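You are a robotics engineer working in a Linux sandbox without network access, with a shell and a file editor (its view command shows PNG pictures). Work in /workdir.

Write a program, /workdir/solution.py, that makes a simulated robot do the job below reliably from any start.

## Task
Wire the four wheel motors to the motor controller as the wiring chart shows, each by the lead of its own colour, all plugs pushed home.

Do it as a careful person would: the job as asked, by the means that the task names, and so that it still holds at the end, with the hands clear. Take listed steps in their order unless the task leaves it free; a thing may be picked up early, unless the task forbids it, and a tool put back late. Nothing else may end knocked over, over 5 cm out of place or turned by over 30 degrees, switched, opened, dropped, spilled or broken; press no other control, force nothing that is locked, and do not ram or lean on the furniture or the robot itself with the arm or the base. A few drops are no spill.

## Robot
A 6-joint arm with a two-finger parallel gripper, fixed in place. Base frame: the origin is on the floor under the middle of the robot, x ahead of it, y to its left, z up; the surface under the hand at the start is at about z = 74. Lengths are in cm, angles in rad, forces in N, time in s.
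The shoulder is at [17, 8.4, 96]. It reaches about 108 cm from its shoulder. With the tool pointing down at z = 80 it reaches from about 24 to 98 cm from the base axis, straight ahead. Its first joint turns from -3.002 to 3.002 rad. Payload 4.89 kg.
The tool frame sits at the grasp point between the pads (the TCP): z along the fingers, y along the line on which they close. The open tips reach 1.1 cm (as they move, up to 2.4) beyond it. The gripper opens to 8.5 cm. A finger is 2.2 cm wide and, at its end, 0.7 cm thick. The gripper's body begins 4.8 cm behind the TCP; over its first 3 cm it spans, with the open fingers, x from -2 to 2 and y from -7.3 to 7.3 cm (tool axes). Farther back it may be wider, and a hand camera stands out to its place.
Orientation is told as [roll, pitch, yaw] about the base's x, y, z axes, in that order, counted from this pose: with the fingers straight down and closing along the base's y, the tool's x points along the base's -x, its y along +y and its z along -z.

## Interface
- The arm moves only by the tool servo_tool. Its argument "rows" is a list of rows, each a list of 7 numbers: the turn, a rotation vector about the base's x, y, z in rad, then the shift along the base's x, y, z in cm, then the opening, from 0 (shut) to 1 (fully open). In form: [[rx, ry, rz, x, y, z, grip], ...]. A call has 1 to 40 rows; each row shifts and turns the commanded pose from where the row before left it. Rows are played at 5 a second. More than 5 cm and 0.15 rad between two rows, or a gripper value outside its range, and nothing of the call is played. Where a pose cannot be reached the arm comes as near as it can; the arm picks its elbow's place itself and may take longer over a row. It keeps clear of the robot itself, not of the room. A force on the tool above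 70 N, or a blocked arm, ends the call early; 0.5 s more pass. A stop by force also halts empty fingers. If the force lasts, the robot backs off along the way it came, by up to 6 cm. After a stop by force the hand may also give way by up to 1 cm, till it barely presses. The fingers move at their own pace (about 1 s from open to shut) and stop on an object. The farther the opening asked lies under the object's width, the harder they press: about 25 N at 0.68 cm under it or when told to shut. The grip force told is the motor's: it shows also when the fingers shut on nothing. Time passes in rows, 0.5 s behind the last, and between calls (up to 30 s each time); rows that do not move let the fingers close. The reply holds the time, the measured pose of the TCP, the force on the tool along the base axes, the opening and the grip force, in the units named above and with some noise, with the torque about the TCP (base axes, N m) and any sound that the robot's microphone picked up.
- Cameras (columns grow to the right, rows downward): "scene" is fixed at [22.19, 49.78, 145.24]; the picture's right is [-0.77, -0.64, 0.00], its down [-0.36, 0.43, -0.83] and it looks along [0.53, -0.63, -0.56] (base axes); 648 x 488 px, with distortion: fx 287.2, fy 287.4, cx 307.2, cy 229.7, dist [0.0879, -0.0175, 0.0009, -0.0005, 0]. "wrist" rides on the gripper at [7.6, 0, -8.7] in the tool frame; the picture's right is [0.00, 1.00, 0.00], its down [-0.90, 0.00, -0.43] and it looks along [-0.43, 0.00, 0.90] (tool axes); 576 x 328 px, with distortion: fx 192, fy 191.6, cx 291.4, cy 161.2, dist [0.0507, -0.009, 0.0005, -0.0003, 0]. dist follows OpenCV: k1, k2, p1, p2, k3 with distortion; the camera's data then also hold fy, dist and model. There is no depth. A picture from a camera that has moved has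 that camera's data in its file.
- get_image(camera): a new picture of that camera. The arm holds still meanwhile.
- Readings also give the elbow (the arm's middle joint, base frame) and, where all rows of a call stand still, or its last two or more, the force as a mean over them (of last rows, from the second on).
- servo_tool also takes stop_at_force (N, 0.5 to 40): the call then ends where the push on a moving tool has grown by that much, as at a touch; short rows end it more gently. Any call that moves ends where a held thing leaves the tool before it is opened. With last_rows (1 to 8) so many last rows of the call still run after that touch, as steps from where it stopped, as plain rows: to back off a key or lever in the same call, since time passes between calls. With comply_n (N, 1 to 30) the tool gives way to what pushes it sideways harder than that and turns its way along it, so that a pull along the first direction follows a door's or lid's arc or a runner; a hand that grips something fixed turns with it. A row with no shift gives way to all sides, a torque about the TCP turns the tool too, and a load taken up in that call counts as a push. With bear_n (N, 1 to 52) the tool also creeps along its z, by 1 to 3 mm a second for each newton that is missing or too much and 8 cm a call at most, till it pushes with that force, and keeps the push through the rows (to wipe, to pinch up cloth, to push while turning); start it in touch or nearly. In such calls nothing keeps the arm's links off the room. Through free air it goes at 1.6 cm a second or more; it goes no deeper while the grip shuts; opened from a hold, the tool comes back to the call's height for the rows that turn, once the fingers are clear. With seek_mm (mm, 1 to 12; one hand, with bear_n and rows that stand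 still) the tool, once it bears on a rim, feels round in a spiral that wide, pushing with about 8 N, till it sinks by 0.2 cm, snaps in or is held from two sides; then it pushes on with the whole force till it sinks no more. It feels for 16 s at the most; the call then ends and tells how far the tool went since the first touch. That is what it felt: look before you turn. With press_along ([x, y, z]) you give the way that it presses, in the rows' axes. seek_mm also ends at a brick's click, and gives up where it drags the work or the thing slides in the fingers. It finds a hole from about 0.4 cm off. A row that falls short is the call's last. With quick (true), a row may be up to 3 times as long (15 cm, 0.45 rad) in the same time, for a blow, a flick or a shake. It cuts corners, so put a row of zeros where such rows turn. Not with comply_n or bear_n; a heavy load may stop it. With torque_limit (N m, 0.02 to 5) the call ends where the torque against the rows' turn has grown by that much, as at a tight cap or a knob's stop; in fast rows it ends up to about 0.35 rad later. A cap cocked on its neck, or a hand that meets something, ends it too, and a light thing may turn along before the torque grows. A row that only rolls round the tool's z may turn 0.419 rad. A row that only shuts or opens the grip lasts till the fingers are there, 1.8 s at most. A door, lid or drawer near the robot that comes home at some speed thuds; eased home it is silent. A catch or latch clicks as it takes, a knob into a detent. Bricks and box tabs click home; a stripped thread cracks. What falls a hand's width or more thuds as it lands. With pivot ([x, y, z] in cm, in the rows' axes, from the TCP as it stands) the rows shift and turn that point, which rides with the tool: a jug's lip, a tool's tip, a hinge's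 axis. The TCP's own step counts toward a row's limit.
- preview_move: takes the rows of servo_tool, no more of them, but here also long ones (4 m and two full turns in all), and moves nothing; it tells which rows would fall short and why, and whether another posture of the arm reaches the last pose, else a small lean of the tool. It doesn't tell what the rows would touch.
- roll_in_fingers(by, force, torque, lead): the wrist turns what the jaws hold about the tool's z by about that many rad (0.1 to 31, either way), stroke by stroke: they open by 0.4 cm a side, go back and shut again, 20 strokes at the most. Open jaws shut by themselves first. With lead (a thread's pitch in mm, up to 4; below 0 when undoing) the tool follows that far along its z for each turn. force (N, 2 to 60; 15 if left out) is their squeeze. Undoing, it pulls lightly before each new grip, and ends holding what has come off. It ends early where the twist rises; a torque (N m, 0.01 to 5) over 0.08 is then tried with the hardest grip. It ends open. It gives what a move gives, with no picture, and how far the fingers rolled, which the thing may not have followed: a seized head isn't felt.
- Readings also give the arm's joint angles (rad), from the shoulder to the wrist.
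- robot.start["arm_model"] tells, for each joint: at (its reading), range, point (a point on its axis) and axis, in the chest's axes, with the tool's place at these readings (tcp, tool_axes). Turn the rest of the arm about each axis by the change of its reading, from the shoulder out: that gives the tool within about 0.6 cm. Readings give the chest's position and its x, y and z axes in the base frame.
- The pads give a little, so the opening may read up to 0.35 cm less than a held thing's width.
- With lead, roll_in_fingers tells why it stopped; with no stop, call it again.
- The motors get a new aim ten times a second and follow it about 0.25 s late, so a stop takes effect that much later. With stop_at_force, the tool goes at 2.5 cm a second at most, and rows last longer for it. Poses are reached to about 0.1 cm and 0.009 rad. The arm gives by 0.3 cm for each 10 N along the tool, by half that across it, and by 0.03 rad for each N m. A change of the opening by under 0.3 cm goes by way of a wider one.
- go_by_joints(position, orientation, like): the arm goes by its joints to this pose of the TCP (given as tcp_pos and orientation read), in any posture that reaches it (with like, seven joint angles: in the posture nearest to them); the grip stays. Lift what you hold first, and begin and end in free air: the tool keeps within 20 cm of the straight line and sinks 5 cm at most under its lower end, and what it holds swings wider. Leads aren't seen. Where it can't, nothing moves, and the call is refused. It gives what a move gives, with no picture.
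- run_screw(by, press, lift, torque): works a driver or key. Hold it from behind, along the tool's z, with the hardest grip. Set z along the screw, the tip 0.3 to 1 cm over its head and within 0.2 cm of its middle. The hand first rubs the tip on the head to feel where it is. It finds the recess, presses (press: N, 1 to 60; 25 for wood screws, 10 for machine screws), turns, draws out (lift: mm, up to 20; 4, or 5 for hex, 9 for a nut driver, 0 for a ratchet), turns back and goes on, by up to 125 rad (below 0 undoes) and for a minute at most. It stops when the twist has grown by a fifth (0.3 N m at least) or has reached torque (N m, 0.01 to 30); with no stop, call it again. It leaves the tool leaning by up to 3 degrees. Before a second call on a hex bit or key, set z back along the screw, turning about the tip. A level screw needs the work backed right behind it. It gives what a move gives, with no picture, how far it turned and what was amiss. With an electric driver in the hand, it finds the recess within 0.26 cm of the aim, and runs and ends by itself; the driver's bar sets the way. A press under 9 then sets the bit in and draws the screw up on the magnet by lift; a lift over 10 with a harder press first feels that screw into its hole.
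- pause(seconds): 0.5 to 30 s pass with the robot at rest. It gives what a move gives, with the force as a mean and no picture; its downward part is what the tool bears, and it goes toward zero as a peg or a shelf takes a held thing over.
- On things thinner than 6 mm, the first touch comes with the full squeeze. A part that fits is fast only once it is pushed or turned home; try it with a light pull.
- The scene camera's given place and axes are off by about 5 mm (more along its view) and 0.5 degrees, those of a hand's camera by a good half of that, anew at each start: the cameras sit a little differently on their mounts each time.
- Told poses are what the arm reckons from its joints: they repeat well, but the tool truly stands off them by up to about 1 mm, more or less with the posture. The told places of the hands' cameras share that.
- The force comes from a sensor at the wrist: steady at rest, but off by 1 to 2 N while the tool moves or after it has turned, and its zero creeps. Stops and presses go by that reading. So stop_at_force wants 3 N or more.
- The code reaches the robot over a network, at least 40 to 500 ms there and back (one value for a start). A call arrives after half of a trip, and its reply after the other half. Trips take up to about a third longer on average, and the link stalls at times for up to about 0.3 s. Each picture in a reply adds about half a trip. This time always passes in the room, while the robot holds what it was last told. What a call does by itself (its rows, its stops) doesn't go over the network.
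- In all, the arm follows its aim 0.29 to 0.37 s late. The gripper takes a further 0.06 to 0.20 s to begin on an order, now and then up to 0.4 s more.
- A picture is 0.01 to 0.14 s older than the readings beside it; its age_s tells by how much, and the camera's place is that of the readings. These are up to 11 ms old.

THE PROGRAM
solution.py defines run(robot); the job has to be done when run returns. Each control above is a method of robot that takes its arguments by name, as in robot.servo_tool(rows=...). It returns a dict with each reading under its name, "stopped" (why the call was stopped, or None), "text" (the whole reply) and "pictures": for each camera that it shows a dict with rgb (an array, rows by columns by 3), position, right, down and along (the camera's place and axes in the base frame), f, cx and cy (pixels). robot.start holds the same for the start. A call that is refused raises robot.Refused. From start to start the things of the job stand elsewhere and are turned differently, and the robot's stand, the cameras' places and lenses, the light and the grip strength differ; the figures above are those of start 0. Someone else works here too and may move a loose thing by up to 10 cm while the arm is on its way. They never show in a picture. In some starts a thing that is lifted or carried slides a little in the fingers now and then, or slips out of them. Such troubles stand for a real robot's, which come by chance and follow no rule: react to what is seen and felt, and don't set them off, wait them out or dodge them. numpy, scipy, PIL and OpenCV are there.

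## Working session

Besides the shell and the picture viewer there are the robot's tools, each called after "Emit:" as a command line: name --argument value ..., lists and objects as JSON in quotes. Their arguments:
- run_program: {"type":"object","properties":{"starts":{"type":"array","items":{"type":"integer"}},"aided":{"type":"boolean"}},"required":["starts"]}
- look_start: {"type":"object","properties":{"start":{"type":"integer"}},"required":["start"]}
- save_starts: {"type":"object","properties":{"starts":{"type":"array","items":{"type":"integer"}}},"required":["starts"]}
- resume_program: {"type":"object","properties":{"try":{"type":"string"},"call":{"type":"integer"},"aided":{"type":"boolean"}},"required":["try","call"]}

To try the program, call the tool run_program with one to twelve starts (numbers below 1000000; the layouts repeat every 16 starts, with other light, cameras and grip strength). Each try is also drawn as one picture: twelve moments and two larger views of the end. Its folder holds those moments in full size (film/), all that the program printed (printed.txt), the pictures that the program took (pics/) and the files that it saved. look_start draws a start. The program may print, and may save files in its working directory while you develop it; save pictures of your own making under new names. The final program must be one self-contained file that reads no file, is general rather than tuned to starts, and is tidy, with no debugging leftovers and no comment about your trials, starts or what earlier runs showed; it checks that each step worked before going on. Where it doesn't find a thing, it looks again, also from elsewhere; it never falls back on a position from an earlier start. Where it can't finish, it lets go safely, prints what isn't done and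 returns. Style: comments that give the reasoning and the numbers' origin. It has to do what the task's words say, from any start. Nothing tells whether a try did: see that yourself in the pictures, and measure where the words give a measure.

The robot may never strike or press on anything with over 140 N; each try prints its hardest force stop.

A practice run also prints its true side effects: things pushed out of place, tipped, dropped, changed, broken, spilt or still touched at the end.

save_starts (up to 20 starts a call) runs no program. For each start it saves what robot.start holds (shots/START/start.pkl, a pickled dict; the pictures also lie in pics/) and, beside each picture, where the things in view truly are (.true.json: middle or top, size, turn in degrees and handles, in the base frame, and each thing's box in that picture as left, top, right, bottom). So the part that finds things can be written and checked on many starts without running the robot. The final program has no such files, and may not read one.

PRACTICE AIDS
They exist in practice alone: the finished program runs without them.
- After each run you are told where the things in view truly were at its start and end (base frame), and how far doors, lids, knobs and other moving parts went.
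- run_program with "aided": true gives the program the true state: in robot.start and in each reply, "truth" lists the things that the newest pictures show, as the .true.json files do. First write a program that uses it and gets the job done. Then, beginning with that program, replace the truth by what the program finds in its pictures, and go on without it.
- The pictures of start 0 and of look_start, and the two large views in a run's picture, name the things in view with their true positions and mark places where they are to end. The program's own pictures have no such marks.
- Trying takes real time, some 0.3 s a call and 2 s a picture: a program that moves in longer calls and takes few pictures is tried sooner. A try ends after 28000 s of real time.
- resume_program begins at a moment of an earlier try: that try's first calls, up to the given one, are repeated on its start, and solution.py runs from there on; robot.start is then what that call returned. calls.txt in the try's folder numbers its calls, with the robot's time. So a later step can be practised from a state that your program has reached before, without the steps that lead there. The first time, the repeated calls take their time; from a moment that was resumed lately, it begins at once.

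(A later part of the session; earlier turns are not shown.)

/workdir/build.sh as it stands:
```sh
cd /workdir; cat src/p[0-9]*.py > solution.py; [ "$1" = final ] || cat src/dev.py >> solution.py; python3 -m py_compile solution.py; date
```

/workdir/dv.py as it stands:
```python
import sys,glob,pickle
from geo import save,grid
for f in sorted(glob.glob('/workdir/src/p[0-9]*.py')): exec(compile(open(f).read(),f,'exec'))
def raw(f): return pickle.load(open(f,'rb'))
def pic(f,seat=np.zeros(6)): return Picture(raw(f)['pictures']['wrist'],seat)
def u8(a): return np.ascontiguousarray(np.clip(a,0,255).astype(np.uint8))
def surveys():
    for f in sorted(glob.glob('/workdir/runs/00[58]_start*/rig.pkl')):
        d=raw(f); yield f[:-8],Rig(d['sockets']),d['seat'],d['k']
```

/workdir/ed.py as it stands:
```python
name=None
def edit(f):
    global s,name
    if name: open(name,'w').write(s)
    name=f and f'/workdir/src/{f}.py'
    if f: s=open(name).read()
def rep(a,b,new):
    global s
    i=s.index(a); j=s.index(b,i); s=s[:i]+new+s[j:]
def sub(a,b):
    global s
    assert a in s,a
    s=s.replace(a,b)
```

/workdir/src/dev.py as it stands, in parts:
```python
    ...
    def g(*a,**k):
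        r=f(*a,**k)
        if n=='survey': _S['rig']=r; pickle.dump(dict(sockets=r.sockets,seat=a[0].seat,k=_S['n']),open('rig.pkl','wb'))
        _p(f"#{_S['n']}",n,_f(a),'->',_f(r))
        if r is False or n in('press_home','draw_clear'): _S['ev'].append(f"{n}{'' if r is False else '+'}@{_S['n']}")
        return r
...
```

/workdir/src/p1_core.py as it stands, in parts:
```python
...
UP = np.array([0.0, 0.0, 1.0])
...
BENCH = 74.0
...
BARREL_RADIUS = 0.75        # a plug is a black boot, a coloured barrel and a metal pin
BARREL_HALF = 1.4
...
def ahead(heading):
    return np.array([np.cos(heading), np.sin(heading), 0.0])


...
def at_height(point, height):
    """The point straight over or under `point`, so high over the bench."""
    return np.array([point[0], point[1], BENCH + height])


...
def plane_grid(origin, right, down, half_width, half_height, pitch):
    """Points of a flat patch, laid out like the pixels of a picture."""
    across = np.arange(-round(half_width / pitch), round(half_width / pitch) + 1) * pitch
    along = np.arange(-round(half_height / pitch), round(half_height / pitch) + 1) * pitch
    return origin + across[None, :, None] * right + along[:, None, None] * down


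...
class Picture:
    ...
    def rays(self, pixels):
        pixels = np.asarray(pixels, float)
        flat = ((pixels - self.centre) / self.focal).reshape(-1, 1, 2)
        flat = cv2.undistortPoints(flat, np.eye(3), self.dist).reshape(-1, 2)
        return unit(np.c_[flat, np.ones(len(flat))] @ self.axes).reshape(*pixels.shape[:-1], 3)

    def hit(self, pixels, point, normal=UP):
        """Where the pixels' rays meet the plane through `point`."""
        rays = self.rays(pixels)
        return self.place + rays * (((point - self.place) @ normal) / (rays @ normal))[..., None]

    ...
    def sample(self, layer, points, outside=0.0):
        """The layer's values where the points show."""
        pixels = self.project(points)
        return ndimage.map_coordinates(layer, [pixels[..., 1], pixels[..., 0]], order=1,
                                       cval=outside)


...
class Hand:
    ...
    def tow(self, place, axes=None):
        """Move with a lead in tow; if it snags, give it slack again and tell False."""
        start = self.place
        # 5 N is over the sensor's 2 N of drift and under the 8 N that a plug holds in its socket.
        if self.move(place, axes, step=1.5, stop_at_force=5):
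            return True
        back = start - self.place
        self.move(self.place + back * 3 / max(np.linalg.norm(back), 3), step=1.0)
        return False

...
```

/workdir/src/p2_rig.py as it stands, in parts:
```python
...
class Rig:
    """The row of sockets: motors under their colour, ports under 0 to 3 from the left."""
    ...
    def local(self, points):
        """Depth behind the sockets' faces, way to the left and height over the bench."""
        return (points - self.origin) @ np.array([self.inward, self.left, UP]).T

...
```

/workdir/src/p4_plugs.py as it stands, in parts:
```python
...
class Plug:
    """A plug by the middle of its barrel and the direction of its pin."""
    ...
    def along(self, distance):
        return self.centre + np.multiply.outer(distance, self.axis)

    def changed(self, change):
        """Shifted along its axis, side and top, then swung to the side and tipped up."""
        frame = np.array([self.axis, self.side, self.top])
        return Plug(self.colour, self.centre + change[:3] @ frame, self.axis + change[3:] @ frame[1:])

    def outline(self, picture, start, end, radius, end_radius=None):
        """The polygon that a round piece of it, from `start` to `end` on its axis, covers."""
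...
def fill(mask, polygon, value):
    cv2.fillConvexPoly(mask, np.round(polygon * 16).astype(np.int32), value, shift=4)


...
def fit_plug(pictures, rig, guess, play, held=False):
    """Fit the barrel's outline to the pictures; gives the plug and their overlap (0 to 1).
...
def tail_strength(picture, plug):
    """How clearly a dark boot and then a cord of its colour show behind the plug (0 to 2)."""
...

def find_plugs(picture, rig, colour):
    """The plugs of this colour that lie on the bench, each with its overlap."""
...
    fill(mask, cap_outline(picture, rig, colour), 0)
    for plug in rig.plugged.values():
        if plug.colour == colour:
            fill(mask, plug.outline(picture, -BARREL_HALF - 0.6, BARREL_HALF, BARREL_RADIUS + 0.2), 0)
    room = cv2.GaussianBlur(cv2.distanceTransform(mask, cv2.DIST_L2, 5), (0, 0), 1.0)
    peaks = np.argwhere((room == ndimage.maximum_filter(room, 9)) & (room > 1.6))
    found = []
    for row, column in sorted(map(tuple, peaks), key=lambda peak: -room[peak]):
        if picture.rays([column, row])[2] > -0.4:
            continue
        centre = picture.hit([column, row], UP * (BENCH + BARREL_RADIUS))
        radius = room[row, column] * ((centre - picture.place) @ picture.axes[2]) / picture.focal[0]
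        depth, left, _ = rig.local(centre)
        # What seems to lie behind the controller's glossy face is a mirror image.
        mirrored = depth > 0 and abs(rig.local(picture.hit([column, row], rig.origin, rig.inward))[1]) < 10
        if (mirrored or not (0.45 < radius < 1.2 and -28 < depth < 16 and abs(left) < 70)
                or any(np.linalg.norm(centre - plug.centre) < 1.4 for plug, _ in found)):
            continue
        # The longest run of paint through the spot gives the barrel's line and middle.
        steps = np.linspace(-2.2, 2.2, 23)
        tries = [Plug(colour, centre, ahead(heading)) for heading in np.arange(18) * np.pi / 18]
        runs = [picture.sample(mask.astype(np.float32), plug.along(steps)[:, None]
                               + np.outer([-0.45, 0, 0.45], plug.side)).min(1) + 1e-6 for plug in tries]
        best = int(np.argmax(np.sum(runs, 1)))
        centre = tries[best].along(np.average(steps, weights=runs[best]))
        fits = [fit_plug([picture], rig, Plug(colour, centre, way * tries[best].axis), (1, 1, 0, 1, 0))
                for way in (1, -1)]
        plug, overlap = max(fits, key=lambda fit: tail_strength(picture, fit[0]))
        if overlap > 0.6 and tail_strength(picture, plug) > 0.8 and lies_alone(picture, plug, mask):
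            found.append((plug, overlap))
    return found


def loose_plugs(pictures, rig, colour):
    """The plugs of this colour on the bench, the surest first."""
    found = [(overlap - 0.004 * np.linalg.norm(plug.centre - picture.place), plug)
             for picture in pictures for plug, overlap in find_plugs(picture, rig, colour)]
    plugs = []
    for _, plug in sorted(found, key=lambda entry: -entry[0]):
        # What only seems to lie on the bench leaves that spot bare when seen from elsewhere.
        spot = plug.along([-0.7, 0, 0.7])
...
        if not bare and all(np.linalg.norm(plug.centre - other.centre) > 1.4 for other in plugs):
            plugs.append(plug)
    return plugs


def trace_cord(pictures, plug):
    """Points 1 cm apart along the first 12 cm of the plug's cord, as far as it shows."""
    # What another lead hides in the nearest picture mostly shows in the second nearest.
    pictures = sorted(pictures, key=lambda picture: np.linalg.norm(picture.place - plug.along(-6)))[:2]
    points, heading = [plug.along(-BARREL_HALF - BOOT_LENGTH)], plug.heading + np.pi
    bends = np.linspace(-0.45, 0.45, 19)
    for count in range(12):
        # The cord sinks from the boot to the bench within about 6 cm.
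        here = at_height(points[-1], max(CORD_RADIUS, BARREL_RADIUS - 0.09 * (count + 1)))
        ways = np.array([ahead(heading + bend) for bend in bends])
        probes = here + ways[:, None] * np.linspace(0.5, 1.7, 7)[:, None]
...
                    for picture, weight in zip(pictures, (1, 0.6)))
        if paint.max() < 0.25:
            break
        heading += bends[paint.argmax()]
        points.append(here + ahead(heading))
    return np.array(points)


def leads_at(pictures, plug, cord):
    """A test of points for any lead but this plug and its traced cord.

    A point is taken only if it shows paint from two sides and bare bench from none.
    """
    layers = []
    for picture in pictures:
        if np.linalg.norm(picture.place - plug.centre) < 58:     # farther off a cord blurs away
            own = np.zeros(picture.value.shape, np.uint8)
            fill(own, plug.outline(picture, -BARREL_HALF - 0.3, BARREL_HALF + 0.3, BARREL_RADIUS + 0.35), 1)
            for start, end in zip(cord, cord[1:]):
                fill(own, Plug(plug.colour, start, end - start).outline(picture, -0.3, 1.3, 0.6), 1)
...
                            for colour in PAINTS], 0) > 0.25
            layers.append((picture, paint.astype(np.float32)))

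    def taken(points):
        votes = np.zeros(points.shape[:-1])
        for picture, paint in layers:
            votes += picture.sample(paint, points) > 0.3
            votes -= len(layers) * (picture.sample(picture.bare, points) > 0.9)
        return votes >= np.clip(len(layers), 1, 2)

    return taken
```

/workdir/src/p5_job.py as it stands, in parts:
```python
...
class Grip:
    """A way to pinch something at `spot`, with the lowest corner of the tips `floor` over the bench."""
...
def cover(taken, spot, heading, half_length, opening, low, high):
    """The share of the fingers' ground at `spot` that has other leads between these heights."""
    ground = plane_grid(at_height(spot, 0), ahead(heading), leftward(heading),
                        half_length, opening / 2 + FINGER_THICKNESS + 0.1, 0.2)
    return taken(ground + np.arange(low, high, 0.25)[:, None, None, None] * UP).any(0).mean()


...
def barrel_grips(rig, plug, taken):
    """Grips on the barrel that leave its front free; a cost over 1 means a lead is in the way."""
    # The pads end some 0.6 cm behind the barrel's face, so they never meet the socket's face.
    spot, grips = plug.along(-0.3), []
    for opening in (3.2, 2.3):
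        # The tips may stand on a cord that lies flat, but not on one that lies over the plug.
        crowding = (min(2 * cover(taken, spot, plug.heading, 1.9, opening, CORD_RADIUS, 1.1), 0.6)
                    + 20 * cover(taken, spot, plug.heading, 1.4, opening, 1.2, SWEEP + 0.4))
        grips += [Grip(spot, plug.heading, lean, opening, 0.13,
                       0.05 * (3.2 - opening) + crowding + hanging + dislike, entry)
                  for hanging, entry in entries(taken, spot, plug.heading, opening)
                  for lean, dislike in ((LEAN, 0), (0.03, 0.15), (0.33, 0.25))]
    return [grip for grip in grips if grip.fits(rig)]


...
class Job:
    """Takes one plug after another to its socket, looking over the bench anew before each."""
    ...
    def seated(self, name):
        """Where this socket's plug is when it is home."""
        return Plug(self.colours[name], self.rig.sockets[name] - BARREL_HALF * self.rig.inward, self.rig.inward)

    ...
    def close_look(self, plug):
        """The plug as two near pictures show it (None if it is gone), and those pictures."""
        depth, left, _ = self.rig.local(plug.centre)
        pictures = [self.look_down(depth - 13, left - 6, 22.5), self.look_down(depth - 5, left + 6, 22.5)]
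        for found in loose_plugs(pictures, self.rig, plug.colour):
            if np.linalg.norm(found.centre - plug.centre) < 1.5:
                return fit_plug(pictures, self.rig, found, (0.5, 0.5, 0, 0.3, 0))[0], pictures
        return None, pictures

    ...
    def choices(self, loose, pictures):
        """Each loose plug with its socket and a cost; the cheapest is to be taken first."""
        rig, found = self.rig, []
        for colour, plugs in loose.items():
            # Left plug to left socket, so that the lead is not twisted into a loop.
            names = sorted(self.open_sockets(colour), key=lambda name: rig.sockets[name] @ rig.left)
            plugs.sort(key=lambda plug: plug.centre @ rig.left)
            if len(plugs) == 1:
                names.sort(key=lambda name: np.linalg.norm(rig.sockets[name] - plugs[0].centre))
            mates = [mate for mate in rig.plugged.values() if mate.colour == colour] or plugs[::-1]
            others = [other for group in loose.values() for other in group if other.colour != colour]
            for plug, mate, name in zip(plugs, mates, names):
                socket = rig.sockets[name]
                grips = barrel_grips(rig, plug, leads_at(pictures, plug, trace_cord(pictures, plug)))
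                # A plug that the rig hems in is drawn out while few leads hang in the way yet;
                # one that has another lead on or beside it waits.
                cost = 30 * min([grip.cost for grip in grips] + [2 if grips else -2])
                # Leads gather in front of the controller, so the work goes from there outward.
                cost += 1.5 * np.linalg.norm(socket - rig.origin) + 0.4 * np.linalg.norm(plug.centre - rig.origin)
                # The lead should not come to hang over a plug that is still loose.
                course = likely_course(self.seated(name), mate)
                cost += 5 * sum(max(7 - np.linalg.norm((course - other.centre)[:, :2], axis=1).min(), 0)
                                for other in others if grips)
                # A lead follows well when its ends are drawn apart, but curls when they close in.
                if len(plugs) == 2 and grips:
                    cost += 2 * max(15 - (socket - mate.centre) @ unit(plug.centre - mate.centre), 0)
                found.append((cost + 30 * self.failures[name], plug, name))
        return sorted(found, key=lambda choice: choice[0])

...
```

View /workdir/v/a.png

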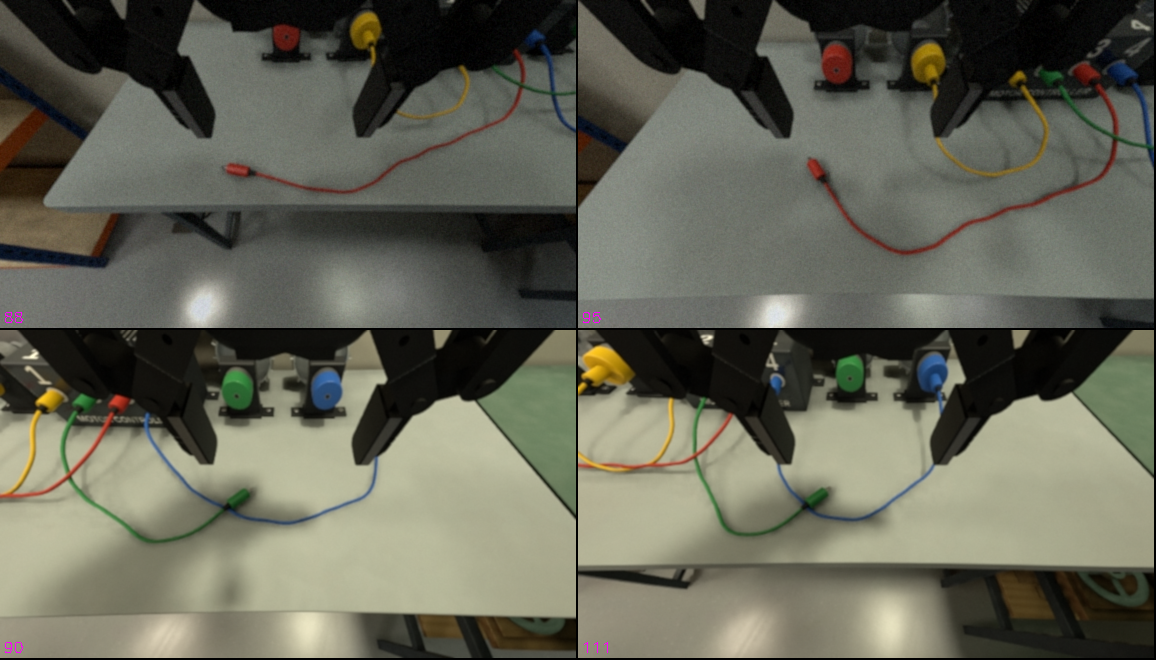

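```bash
cd /workdir && python3 - <<'E'
from ed import *
edit('p1_core')
sub("# 5 N is over","# 6 N is over"); sub("step=1.5, stop_at_force=5","step=1.5, stop_at_force=6")
edit('p4_plugs')
sub('''    def changed(self''','''    def rise(self):
        """How much higher it is than if it lay on the bench."""
        return self.centre[2] - BENCH - BARREL_RADIUS

    def changed(self''')
sub('''def find_plugs(picture, rig, colour):
    """The plugs of this colour that lie on the bench, each with its overlap."""
''','''def locate(pixel, picture, pictures, colour):
    """Where on this pixel's ray a barrel is: on the bench, unless that shows bare from elsewhere.

    Then it may hang on another lead, at the height where the other pictures show its paint too.
    """
    ray = np.array([picture.hit(pixel, UP * (BENCH + height)) for height in np.arange(BARREL_RADIUS, 10, 0.2)])
    around = ray[:, None] + 0.4 * np.array([ahead(angle) for angle in np.arange(8) * np.pi / 4])
    bare = np.max([other.sample(other.bare, around).mean(1) for other in pictures], 0)
    paint = np.sum([(other.sample(other.tint[colour], around) > 0.5).mean(1) for other in pictures], 0)
    if bare[0] < 0.7:
        return ray[0]
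    best = np.argmax(paint - 3 * bare)
    return ray[best] if paint[best] > 1.7 and bare[best] < 0.3 else None


def find_plugs(picture, pictures, rig, colour):
    """The loose plugs of this colour that show in one of the pictures, each with its overlap."""
''')
sub('''        if picture.rays([column, row])[2] > -0.4:
            continue
        centre = picture.hit([column, row], UP * (BENCH + BARREL_RADIUS))
''','''        centre = locate([column, row], picture, pictures, colour) if picture.rays([column, row])[2] < -0.4 else None
        if centre is None:
            continue
''')
sub('''        plug, overlap = max(fits, key=lambda fit: tail_strength(picture, fit[0]))
''','''        plug, overlap = max(fits, key=lambda fit: tail_strength(picture, fit[0]))
        if plug.rise() > 0.1:
            plug, overlap = fit_plug(pictures, rig, plug, (0.5, 0.5, 0.5, 0.3, 0.3))
''')
sub("The plugs of this colour on the bench, the surest first.","The loose plugs of this colour, the surest first.")
sub("find_plugs(picture, rig, colour)]","find_plugs(picture, pictures, rig, colour)]")
sub("# What only seems to lie on the bench leaves that spot bare when seen from elsewhere.","# What only seems to be a plug leaves that spot bare when seen from elsewhere.")
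sub("    for count in range(12):\n","    for count in range(12 if plug.rise() < 1 else 0):\n")
sub("plug's cord, as far as it shows.","plug's cord, as far as it shows on the bench.")
rep("            fill(own, plug.outline(picture, -BARREL_HALF - 0.3","            fill(own, plug.outline(picture, -BARREL_HALF - 0.3",'''            fill(own, plug.outline(picture, -BARREL_HALF, BARREL_HALF, BARREL_RADIUS), 1)
            clear = np.maximum(picture.bare, own * (picture.tint[plug.colour] > 0.5))
''')
sub("layers.append((picture, paint.astype(np.float32)))","layers.append((picture, paint.astype(np.float32), clear))")
sub("for picture, paint in layers:","for picture, paint, clear in layers:")
sub("picture.sample(picture.bare, points) > 0.9","picture.sample(clear, points) > 0.9")
sub("shows paint from two sides and bare bench from none.","shows paint from two sides, and bench or this plug from none.")
edit('p5_job')
sub('''that has other leads between these heights."""
    ground = plane_grid(at_height(spot, 0),''','''that has other leads so high above it."""
    ground = plane_grid(at_height(spot, max(spot[2] - BENCH - BARREL_RADIUS, 0)),''')
sub("Grip(spot, plug.heading, lean, opening, 0.13,","Grip(spot, plug.heading, lean + tilt, opening, floor,")
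sub('''    spot, grips = plug.along(-0.3), []
''','''    spot, grips = plug.along(-0.3), []
    tilt, floor = np.clip(np.arcsin(plug.axis[2]), -0.5, 0.4), max(spot[2] - BENCH - 0.85, 0.13)
''')
sub('''                return fit_plug(pictures, self.rig, found, (0.5, 0.5, 0, 0.3, 0))[0], pictures
''','''                found, _ = fit_plug(pictures, self.rig, found, (0.5, 0.5, 0.5, 0.3, 0.1))
                # Unless it clearly rests on something, the bench tells its height better.
                if found.rise() < 0.2:
                    flat = Plug(found.colour, at_height(found.centre, BARREL_RADIUS), ahead(found.heading))
                    found, _ = fit_plug(pictures, self.rig, flat, (0.5, 0.5, 0, 0.3, 0))
                return found, pictures
''')
sub('''                # Leads gather in front''','''                # One that hangs on another lead is taken before that is stirred again.
                cost -= 10 * plug.rise()
                # Leads gather in front''')
edit(None)
E
sh build.sh; cat > t11.py <<'E'
from dv import *
np.set_printoptions(precision=2,suppress=True,linewidth=200)
d='runs/011_start45'; R=raw(d+'/rig.pkl'); rig=Rig(R['sockets']); job=Job(None,rig,{'red': 2, 'yellow': 0, 'green': 1, 'blue': 3})
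rig.plugged={n:job.seated(n) for n in job.colours if n!='blue'}
print([(rig.local(np.array(t['centre'])),t['yaw'],t['tilt']) for t in raw(d+'/L101.pkl')['truth'] if t['name']=='blue plug'])
for ns in (range(76,80),range(76,85),range(99,103),(75,101)):
    P=[pic(f'{d}/L{i:03d}.pkl',R['seat']) for i in ns]
    for p in loose_plugs(P,rig,'blue'):
        print(rig.local(p.centre),np.degrees([p.heading-rig.heading,np.arcsin(p.axis[2])]),sorted(round(float(g.cost),1) for g in barrel_grips(rig,p,leads_at(P,p,trace_cord(P,p))))[:3])
E
python3 t11.py; python3 t10.py '011_start3*' > o1.txt & python3 t10.py '011_start4*' > o2.txt; wait; cat o1.txt o2.txt
```

```text
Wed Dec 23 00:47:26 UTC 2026
[(array([ -5.15, -16.01,   4.7 ]), -59.0, 61), (array([-1.46, -6.83,  5.6 ]), -134.0, 88)]
[ -5.06 -16.12   4.46] [ 63.54 -19.66] []
[ -5.19 -16.02   4.67] [ 60.49 -23.52] []
[ -5.06 -16.12   4.49] [ 63.26 -21.13] []
[ -5.11 -15.92   4.51] [ 56.25 -25.25] []
runs/011_start34 #19 miss g[  9. -43.   1.]
runs/011_start36 #88 FALSE b[-25.  63.   1.]
runs/011_start37
runs/011_start39 #19 FALSE y[-27. -55.   1.] #34 FALSE y[-27. -55.   1.] #43 FALSE y[-27. -55.   1.] #52 FALSE y[-27. -55.   1.] #70 FALSE b[-25.  62.   1.]
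runs/011_start40 #24 FALSE y[-27. -55.   1.] #33 FALSE y[-27. -55.   1.] #42 FALSE y[-27. -55.   1.] #52 FALSE y[-27. -55.   1.]
runs/011_start41
runs/011_start42
runs/011_start45
runs/011_start47
```

```bash
cd /workdir && wc -l src/*.py && cat src/p1_core.py
```

```text
   48 src/dev.py
   21 src/dev_survey.py
  268 src/p1_core.py
  200 src/p2_rig.py
   61 src/p3_chart.py
  230 src/p4_plugs.py
  467 src/p5_job.py
 1295 total
"""Wire four wheel motors to the motor controller as the wiring chart shows.

The motors and the controller stand in one row (the "rig"), all eight sockets level and facing
the robot. With the wrist camera alone the program
  1. finds the rig, measures the sockets and, from the same pictures, the camera's own seat,
  2. reads the chart by matching its digits with those printed over the ports,
  3. takes plug after plug from above, pushes it home and checks it by feel and by eye,
  4. looks over all eight sockets once more and leaves the hand high above the bench.
Lengths are in cm, angles in rad, forces in N; places are in the base frame unless said otherwise.
"""
import itertools

import cv2
import numpy as np
from scipy import ndimage
from scipy.optimize import least_squares
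from scipy.spatial.transform import Rotation

UP = np.array([0.0, 0.0, 1.0])

# From the robot's description.
BENCH = 74.0
FULL_OPENING = 8.5
TOOL_DOWN = np.diag([-1.0, 1.0, -1.0])
CAMERA_IN_TOOL = np.array([7.6, 0.0, -8.7])
TIP_REACH = 2.4             # finger tips beyond the TCP when nearly shut
FINGER_HALF_WIDTH = 1.1
FINGER_THICKNESS = 0.7

# Sizes of the parts, measured in close pictures.
BARREL_RADIUS = 0.75        # a plug is a black boot, a coloured barrel and a metal pin
BARREL_HALF = 1.4
PIN_LENGTH = 0.95
BOOT_LENGTH = 1.05
CORD_RADIUS = 0.2
CAP_RADIUS = 2.0            # a motor's coloured end cap, with the socket in its middle
CAP_HEIGHT = 6.0            # socket heights over the bench
PORT_HEIGHT = 5.5
PORT_PITCH = 4.5

# Hue (degrees), the hue's tolerance and the saturation of each paint, after white balance.
PAINTS = {"red": (5, 20, 0.68), "yellow": (46, 18, 0.75),
          "green": (135, 35, 0.52), "blue": (218, 30, 0.68)}
DARK = 20                   # under this grey level a pixel's colour drowns in the grain


class GiveUp(Exception):
    """The job cannot go on."""


# ---------------------------------------------------------------- geometry

def unit(vector):
    return vector / np.linalg.norm(vector, axis=-1, keepdims=True)


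def ahead(heading):
    return np.array([np.cos(heading), np.sin(heading), 0.0])


def leftward(heading):
    return np.array([-np.sin(heading), np.cos(heading), 0.0])


def heading_of(vector):
    return float(np.arctan2(vector[1], vector[0]))


def wrap(angle):
    return (angle + np.pi) % (2 * np.pi) - np.pi


def at_height(point, height):
    """The point straight over or under `point`, so high over the bench."""
    return np.array([point[0], point[1], BENCH + height])


def tool_axes(heading, lean):
    """Fingers down, their tips leaning toward `heading`; the camera then rides behind them."""
    return Rotation.from_euler("yz", [-lean, heading]).as_matrix() @ TOOL_DOWN


def plane_grid(origin, right, down, half_width, half_height, pitch):
    """Points of a flat patch, laid out like the pixels of a picture."""
    across = np.arange(-round(half_width / pitch), round(half_width / pitch) + 1) * pitch
    along = np.arange(-round(half_height / pitch), round(half_height / pitch) + 1) * pitch
    return origin + across[None, :, None] * right + along[:, None, None] * down


# ---------------------------------------------------------------- pictures

class Picture:
    """A white-balanced wrist picture and the camera that took it."""

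    def __init__(self, data, seat):
        rgb = np.asarray(data["rgb"], np.float32)
        # Bench, wall and floor are grey, so their mean colour is the light's cast.
        grey = (rgb.min(2) > 0.7 * rgb.max(2)) & (rgb.max(2) > 60) & (rgb.max(2) < 250)
        cast = np.median(rgb[grey], axis=0) if grey.sum() > 500 else np.ones(3)
        self.rgb = rgb * (cast.mean() / cast).astype(np.float32)
        self.value = self.rgb.max(2)
        self.white = self.rgb.min(2)
        self.hue = cv2.cvtColor(self.rgb, cv2.COLOR_RGB2HSV)[..., 0]
        self.focal = np.array([data["f"], data.get("fy", data["f"])], float)
        self.centre = np.array([data["cx"], data["cy"]], float)
        self.dist = np.array(data.get("dist", np.zeros(5)), float)
        self.told_place = np.array(data["position"], float)
        self.told_axes = Rotation.from_matrix(
            np.array([data["right"], data["down"], data["along"]], float)).as_matrix()
        # A tint is about 1 on its paint, lit or shaded, and 0 off it; 8 grey levels damp dark noise.
        self.tint = {colour: self.chroma(colour) / (self.value + 8) / saturation
                     for colour, (_, _, saturation) in PAINTS.items()}
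        # Bare is plain grey ground: no paint, and nothing dark that could hide it.
        self.bare = ((np.max(list(self.tint.values()), 0) < 0.17) & (self.value > 60)).astype(np.float32)
        self.reseat(seat)

    def reseat(self, seat):
        """Apply the mounting error: a shift and a rotation vector in the camera's own axes."""
        self.place = self.told_place + seat[:3] @ self.told_axes
        self.axes = Rotation.from_rotvec(seat[3:]).as_matrix() @ self.told_axes

    def project(self, points):
        """Pixels of points; those behind or far beside the camera fall outside the picture."""
        local = (points - self.place) @ self.axes.T
        depth = np.maximum(local[..., 2], 1e-3)
        x, y = np.clip(local[..., 0] / depth, -1.8, 1.8), np.clip(local[..., 1] / depth, -1.2, 1.2)
        k1, k2, p1, p2, k3 = self.dist
        r2 = x * x + y * y
        gain = 1 + r2 * (k1 + r2 * (k2 + r2 * k3))
        bent = np.stack([x * gain + 2 * p1 * x * y + p2 * (r2 + 2 * x * x),
                         y * gain + p1 * (r2 + 2 * y * y) + 2 * p2 * x * y], -1)
        return bent * self.focal + self.centre

    def rays(self, pixels):
        pixels = np.asarray(pixels, float)
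        flat = ((pixels - self.centre) / self.focal).reshape(-1, 1, 2)
        flat = cv2.undistortPoints(flat, np.eye(3), self.dist).reshape(-1, 2)
        return unit(np.c_[flat, np.ones(len(flat))] @ self.axes).reshape(*pixels.shape[:-1], 3)

    def hit(self, pixels, point, normal=UP):
        """Where the pixels' rays meet the plane through `point`."""
        rays = self.rays(pixels)
        return self.place + rays * (((point - self.place) @ normal) / (rays @ normal))[..., None]

    def chroma(self, colour):
        """How much of this paint each pixel holds, in grey levels."""
        hue, tolerance, _ = PAINTS[colour]
        off = np.abs((self.hue - hue + 180) % 360 - 180)
        return (self.value - self.white) * np.clip(3 - 2.5 * off / tolerance, 0, 1)

    def sample(self, layer, points, outside=0.0):
        """The layer's values where the points show."""
        pixels = self.project(points)
        return ndimage.map_coordinates(layer, [pixels[..., 1], pixels[..., 0]], order=1,
                                       cval=outside)


# ---------------------------------------------------------------- the arm

def tool_heading(axes):
    return heading_of(np.cross(axes[:, 1], UP))


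def steps_between(start, end, step, turn):
    """Rows of (turn, shift), at most so long, from one pose (place, axes) to another."""
    # The last joint is at mid-range when the hand heads away from the base (less 0.3 rad for the
    # wrist's side offset), so the hand swings by the side that does not cross the opposite heading.
    outward = heading_of(start[0] + end[0]) - 0.3
    swing = wrap(tool_heading(end[1]) - outward) - wrap(tool_heading(start[1]) - outward)
    tilt = (Rotation.from_rotvec(-swing * UP) * Rotation.from_matrix(end[1] @ start[1].T)).as_rotvec()
    shift = end[0] - start[0]
    count = int(np.ceil(max(np.linalg.norm(shift) / step,
                            np.hypot(swing, np.linalg.norm(tilt)) / turn, 1)))
    turns = [Rotation.from_rotvec(swing * UP * k / count) * Rotation.from_rotvec(tilt * k / count)
             for k in range(count + 1)]
    return [np.r_[(after * before.inv()).as_rotvec(), shift / count]
            for before, after in zip(turns, turns[1:])]


def viewing_pose(target, heading, dip, distance, lean):
    """The pose from which the camera sees `target` along `heading` and `dip` under the level."""
    axes = tool_axes(heading, lean)
    camera = target - distance * (np.cos(dip) * ahead(heading) - np.sin(dip) * UP)
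    return camera - axes @ CAMERA_IN_TOOL, axes


class Hand:
    """Moves the tool to absolute poses and takes wrist pictures."""

    def __init__(self, robot):
        self.robot = robot
        self.reading = robot.start
        self.opening = min(FULL_OPENING, self.reading["opening"])
        self.seat = np.zeros(6)     # the camera's mounting error, see Picture.reseat
        self.heard = ""             # all sounds so far
        self.place, self.axes = self.measured()

    def measured(self):
        axes = Rotation.from_euler("xyz", self.reading["orientation"]).as_matrix() @ TOOL_DOWN
        return np.array(self.reading["tcp_pos"], float), axes

    def force(self):
        return np.array(self.reading.get("mean force", self.reading["contact_force"]), float)

    def rows(self, steps):
        grip = float(np.clip(self.opening / FULL_OPENING, 0, 1))
        return [[*map(float, step), grip] for step in steps]

    def can_reach(self, *poses):
        """Whether the arm can go through these poses, one after the other."""
        way = [(self.place, self.axes), *poses]
        steps = [step for leg in zip(way, way[1:]) for step in steps_between(*leg, 50, 1.0)]
        return "would fall short" not in self.robot.preview_move(rows=self.rows(steps))["text"]

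    def play(self, steps, **options):
        """Play rows of (turn, shift); False if they were stopped or fell short."""
        rows = self.rows(steps)
        for first in range(0, len(rows), 40):
            self.reading = self.robot.servo_tool(rows=rows[first:first + 40], **options)
            self.heard += str(self.reading.get("heard", ""))
            if self.reading["stopped"] or "out of reach" in self.reading["text"]:
                return False
        return True

    def move(self, place, axes=None, step=4.0, rest=0, **options):
        """Go straight to a pose, `step` cm a row, and stand for `rest` rows; False if stopped."""
        axes = self.axes if axes is None else axes
        steps = steps_between((self.place, self.axes), (place, axes), step, 0.12)
        through = self.play(steps + [np.zeros(6)] * rest, **options)
        # Rows add to the commanded pose. That is the aim, unless the arm stands farther off than
        # its stated 0.1 cm and 0.009 rad; the measured pose is then the better guess.
        self.place, self.axes = self.measured()
        if through and np.linalg.norm(self.place - place) < 0.15:
            self.place = np.array(place, float)
        if through and Rotation.from_matrix(axes @ self.axes.T).magnitude() < 0.012:
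            self.axes = axes
        return through

    def tow(self, place, axes=None):
        """Move with a lead in tow; if it snags, give it slack again and tell False."""
        start = self.place
        # 6 N is over the sensor's 2 N of drift and under the 8 N that a plug holds in its socket.
        if self.move(place, axes, step=1.5, stop_at_force=6):
            return True
        back = start - self.place
        self.move(self.place + back * 3 / max(np.linalg.norm(back), 3), step=1.0)
        return False

    def grip(self, opening):
        """Set the opening (0: squeeze) and wait for the fingers; gives the opening reached."""
        self.opening = opening
        self.play([np.zeros(6)] * 3)
        return self.reading["opening"]

    def press(self, direction, force, search):
        """Push with this force, feeling `search` mm round for a hole; gives how far it sank."""
        self.play([np.zeros(6)] * 6, bear_n=force, seek_mm=search, press_along=direction.tolist())
        self.place, self.axes = self.measured()
        return direction @ self.reading.get("the tool went since the first touch", np.zeros(3))

    def look(self):
        return Picture(self.robot.get_image(camera="wrist")["pictures"]["wrist"], self.seat)

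    def look_from(self, place, axes):
        """A picture from this pose, or from as near to it as the arm comes."""
        self.move(place, axes, rest=2)
        return self.look()
```

```bash
cd /workdir && cat src/p4_plugs.py
```

```text
# ---------------------------------------------------------------- seeing plugs and cords

class Plug:
    """A plug by the middle of its barrel and the direction of its pin."""

    def __init__(self, colour, centre, axis):
        self.colour, self.centre, self.axis = colour, centre, unit(axis)
        self.heading = heading_of(axis)
        self.side = leftward(self.heading)
        self.top = np.cross(self.axis, self.side)

    def along(self, distance):
        return self.centre + np.multiply.outer(distance, self.axis)

    def rise(self):
        """How much higher it is than if it lay on the bench."""
        return self.centre[2] - BENCH - BARREL_RADIUS

    def changed(self, change):
        """Shifted along its axis, side and top, then swung to the side and tipped up."""
        frame = np.array([self.axis, self.side, self.top])
        return Plug(self.colour, self.centre + change[:3] @ frame, self.axis + change[3:] @ frame[1:])

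    def outline(self, picture, start, end, radius, end_radius=None):
        """The polygon that a round piece of it, from `start` to `end` on its axis, covers."""
        angles = np.arange(20) * np.pi / 10
        ring = np.outer(np.cos(angles), self.side) + np.outer(np.sin(angles), self.top)
        corners = picture.project(np.vstack([self.along(start) + radius * ring,
                                             self.along(end) + (end_radius or radius) * ring]))
        return corners[cv2.convexHull(corners.astype(np.float32), returnPoints=False)[:, 0]]


def inside(polygon, pixels):
    """How deep the pixels lie in a convex polygon; negative outside it."""
    edges = np.roll(polygon, -1, 0) - polygon
    normals = np.c_[-edges[:, 1], edges[:, 0]] / (np.linalg.norm(edges, axis=1)[:, None] + 1e-9)
    return (pixels @ normals.T - (polygon * normals).sum(1)).min(-1)


def fill(mask, polygon, value):
    cv2.fillConvexPoly(mask, np.round(polygon * 16).astype(np.int32), value, shift=4)


def cap_outline(picture, rig, colour):
    """The patch of this colour's motor cap and of its mirror image in the glossy bracket."""
    return Plug(colour, rig.sockets[colour], rig.inward).outline(picture, -0.1, 7.8, CAP_RADIUS + 0.2)


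def fit_plug(pictures, rig, guess, play, held=False):
    """Fit the barrel's outline to the pictures; gives the plug and their overlap (0 to 1).

    `play` tells for each of the five changes of Plug.changed how far the guess may be off.
    """
    play = np.array(play, float)
    # The pads mirror a held barrel, so of that only the middle strip and the two ends are used.
    half_length, radius = (BARREL_HALF + 1.4, 0.6) if held else (BARREL_HALF + 0.6, BARREL_RADIUS + 0.5)
    free = np.flatnonzero(play)

    def posed(amounts):
        change = np.zeros(5)
        change[free] = amounts * play[free]
        return guess.changed(change)

    def drawn(plug, picture, pixels):
        depth = inside(plug.outline(picture, -BARREL_HALF, BARREL_HALF, BARREL_RADIUS), pixels)
        if (picture.place - plug.along(-BARREL_HALF)) @ plug.axis < 0:
            boot = plug.outline(picture, -BARREL_HALF, -BARREL_HALF - BOOT_LENGTH, 0.39, 0.26)
            depth = np.minimum(depth, -inside(boot, pixels))
        return 0.5 + 0.5 * np.tanh(depth)

    def evidence(plug, picture):
        """Pixels round the barrel, but for its cord, its motor and other leads, and their paint."""
        mask = np.zeros(picture.value.shape, np.uint8)
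        fill(mask, plug.outline(picture, -half_length, half_length, radius), 1)
        fill(mask, plug.outline(picture, -BARREL_HALF - BOOT_LENGTH, -5.0, 0.3, 0.7), 0)
        fill(mask, cap_outline(picture, rig, plug.colour), 0)
        for other in PAINTS.keys() - {plug.colour}:
            mask[picture.tint[other] > 0.5] = 0
        rows, columns = np.nonzero(mask & (picture.value > DARK))
        return picture, np.c_[columns, rows], np.clip(2 * picture.tint[plug.colour][rows, columns] - 0.5, 0, 1)

    def misfit(amounts):
        plug = posed(amounts)
        # Neighbouring pixels err alike, so each counts less than its own noise would allow.
        return np.concatenate([amounts] + [2 * (drawn(plug, picture, pixels) - paint)
                                           for picture, pixels, paint in seen])

    amounts = np.zeros(len(free))
    for _ in range(2):
        seen = [evidence(posed(amounts), picture) for picture in pictures]
        amounts = least_squares(misfit, amounts, max_nfev=20, ftol=1e-4).x
    plug = posed(amounts)
    both = np.hstack([[drawn(plug, picture, pixels), paint] for picture, pixels, paint in seen]) > 0.5
    return plug, both.all(0).sum() / max(both.any(0).sum(), 1)


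def tail_strength(picture, plug):
    """How clearly a dark boot and then a cord of its colour show behind the plug (0 to 2)."""
    boot = picture.sample(picture.value, plug.along(-BARREL_HALF - np.linspace(0.3, 0.95, 5)), 255)
    ground = picture.sample(picture.value, plug.along(-2.5) + np.outer([-2, -1.5, 1.5, 2], plug.side))
    cord = plug.along(-np.linspace(3.0, 4.6, 6))[:, None] + np.outer(np.linspace(-0.4, 0.4, 9), plug.side)
    paint = picture.sample(picture.tint[plug.colour], cord).max(1)
    return np.clip(2 * paint, 0, 1).mean() + np.clip(1 - boot.min() / (ground.max() + 1), 0, 1)


def lies_alone(picture, plug, mask):
    """Whether the paint ends with the barrel and bench shows beside the cord: no beam, no cloth."""
    across = np.outer(np.linspace(-0.8, 0.8, 9), plug.side)
    beyond = [picture.sample(mask.astype(np.float32), plug.along(way * np.linspace(2.6, 4, 5))[:, None]
                             + across, 0.7).mean() for way in (1, -1)]
    beside = [picture.sample(picture.bare, plug.along(-np.linspace(2, 6, 9))[:, None]
                             + way * 1.4 * plug.side + across).mean() for way in (1, -1)]
    return max(beyond) < 0.55 and min(beside) > 0.12


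def locate(pixel, picture, pictures, colour):
    """Where on this pixel's ray a barrel is: on the bench, unless that shows bare from elsewhere.

    Then it may hang on another lead, at the height where the other pictures show its paint too.
    """
    ray = np.array([picture.hit(pixel, UP * (BENCH + height)) for height in np.arange(BARREL_RADIUS, 10, 0.2)])
    around = ray[:, None] + 0.4 * np.array([ahead(angle) for angle in np.arange(8) * np.pi / 4])
    bare = np.max([other.sample(other.bare, around).mean(1) for other in pictures], 0)
    paint = np.sum([(other.sample(other.tint[colour], around) > 0.5).mean(1) for other in pictures], 0)
    if bare[0] < 0.7:
        return ray[0]
    best = np.argmax(paint - 3 * bare)
    return ray[best] if paint[best] > 1.7 and bare[best] < 0.3 else None


def find_plugs(picture, pictures, rig, colour):
    """The loose plugs of this colour that show in one of the pictures, each with its overlap."""
    mask = (picture.tint[colour] > 0.5).astype(np.uint8)
    fill(mask, cap_outline(picture, rig, colour), 0)
    for plug in rig.plugged.values():
        if plug.colour == colour:
            fill(mask, plug.outline(picture, -BARREL_HALF - 0.6, BARREL_HALF, BARREL_RADIUS + 0.2), 0)
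    room = cv2.GaussianBlur(cv2.distanceTransform(mask, cv2.DIST_L2, 5), (0, 0), 1.0)
    peaks = np.argwhere((room == ndimage.maximum_filter(room, 9)) & (room > 1.6))
    found = []
    for row, column in sorted(map(tuple, peaks), key=lambda peak: -room[peak]):
        centre = locate([column, row], picture, pictures, colour) if picture.rays([column, row])[2] < -0.4 else None
        if centre is None:
            continue
        radius = room[row, column] * ((centre - picture.place) @ picture.axes[2]) / picture.focal[0]
        depth, left, _ = rig.local(centre)
        # What seems to lie behind the controller's glossy face is a mirror image.
        mirrored = depth > 0 and abs(rig.local(picture.hit([column, row], rig.origin, rig.inward))[1]) < 10
        if (mirrored or not (0.45 < radius < 1.2 and -28 < depth < 16 and abs(left) < 70)
                or any(np.linalg.norm(centre - plug.centre) < 1.4 for plug, _ in found)):
            continue
        # The longest run of paint through the spot gives the barrel's line and middle.
        steps = np.linspace(-2.2, 2.2, 23)
        tries = [Plug(colour, centre, ahead(heading)) for heading in np.arange(18) * np.pi / 18]
        runs = [picture.sample(mask.astype(np.float32), plug.along(steps)[:, None]
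                               + np.outer([-0.45, 0, 0.45], plug.side)).min(1) + 1e-6 for plug in tries]
        best = int(np.argmax(np.sum(runs, 1)))
        centre = tries[best].along(np.average(steps, weights=runs[best]))
        fits = [fit_plug([picture], rig, Plug(colour, centre, way * tries[best].axis), (1, 1, 0, 1, 0))
                for way in (1, -1)]
        plug, overlap = max(fits, key=lambda fit: tail_strength(picture, fit[0]))
        if plug.rise() > 0.1:
            plug, overlap = fit_plug(pictures, rig, plug, (0.5, 0.5, 0.5, 0.3, 0.3))
        if overlap > 0.6 and tail_strength(picture, plug) > 0.8 and lies_alone(picture, plug, mask):
            found.append((plug, overlap))
    return found


def loose_plugs(pictures, rig, colour):
    """The loose plugs of this colour, the surest first."""
    found = [(overlap - 0.004 * np.linalg.norm(plug.centre - picture.place), plug)
             for picture in pictures for plug, overlap in find_plugs(picture, pictures, rig, colour)]
    plugs = []
    for _, plug in sorted(found, key=lambda entry: -entry[0]):
        # What only seems to be a plug leaves that spot bare when seen from elsewhere.
        spot = plug.along([-0.7, 0, 0.7])
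        bare = any(picture.sample(picture.bare, spot).min() > 0.5 for picture in pictures)
        if not bare and all(np.linalg.norm(plug.centre - other.centre) > 1.4 for other in plugs):
            plugs.append(plug)
    return plugs


def trace_cord(pictures, plug):
    """Points 1 cm apart along the first 12 cm of the plug's cord, as far as it shows on the bench."""
    # What another lead hides in the nearest picture mostly shows in the second nearest.
    pictures = sorted(pictures, key=lambda picture: np.linalg.norm(picture.place - plug.along(-6)))[:2]
    points, heading = [plug.along(-BARREL_HALF - BOOT_LENGTH)], plug.heading + np.pi
    bends = np.linspace(-0.45, 0.45, 19)
    for count in range(12 if plug.rise() < 1 else 0):
        # The cord sinks from the boot to the bench within about 6 cm.
        here = at_height(points[-1], max(CORD_RADIUS, BARREL_RADIUS - 0.09 * (count + 1)))
        ways = np.array([ahead(heading + bend) for bend in bends])
        probes = here + ways[:, None] * np.linspace(0.5, 1.7, 7)[:, None]
        paint = sum(weight * picture.sample(picture.tint[plug.colour], probes).mean(1)
                    for picture, weight in zip(pictures, (1, 0.6)))
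        if paint.max() < 0.25:
            break
        heading += bends[paint.argmax()]
        points.append(here + ahead(heading))
    return np.array(points)


def leads_at(pictures, plug, cord):
    """A test of points for any lead but this plug and its traced cord.

    A point is taken only if it shows paint from two sides, and bench or this plug from none.
    """
    layers = []
    for picture in pictures:
        if np.linalg.norm(picture.place - plug.centre) < 58:     # farther off a cord blurs away
            own = np.zeros(picture.value.shape, np.uint8)
            fill(own, plug.outline(picture, -BARREL_HALF, BARREL_HALF, BARREL_RADIUS), 1)
            clear = np.maximum(picture.bare, own * (picture.tint[plug.colour] > 0.5))
            fill(own, plug.outline(picture, -BARREL_HALF - 0.3, BARREL_HALF + 0.3, BARREL_RADIUS + 0.35), 1)
            for start, end in zip(cord, cord[1:]):
                fill(own, Plug(plug.colour, start, end - start).outline(picture, -0.3, 1.3, 0.6), 1)
            paint = np.max([picture.tint[colour] * (1 - own * (colour == plug.colour))
                            for colour in PAINTS], 0) > 0.25
            layers.append((picture, paint.astype(np.float32), clear))

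    def taken(points):
        votes = np.zeros(points.shape[:-1])
        for picture, paint, clear in layers:
            votes += picture.sample(paint, points) > 0.3
            votes -= len(layers) * (picture.sample(clear, points) > 0.9)
        return votes >= np.clip(len(layers), 1, 2)

    return taken
```

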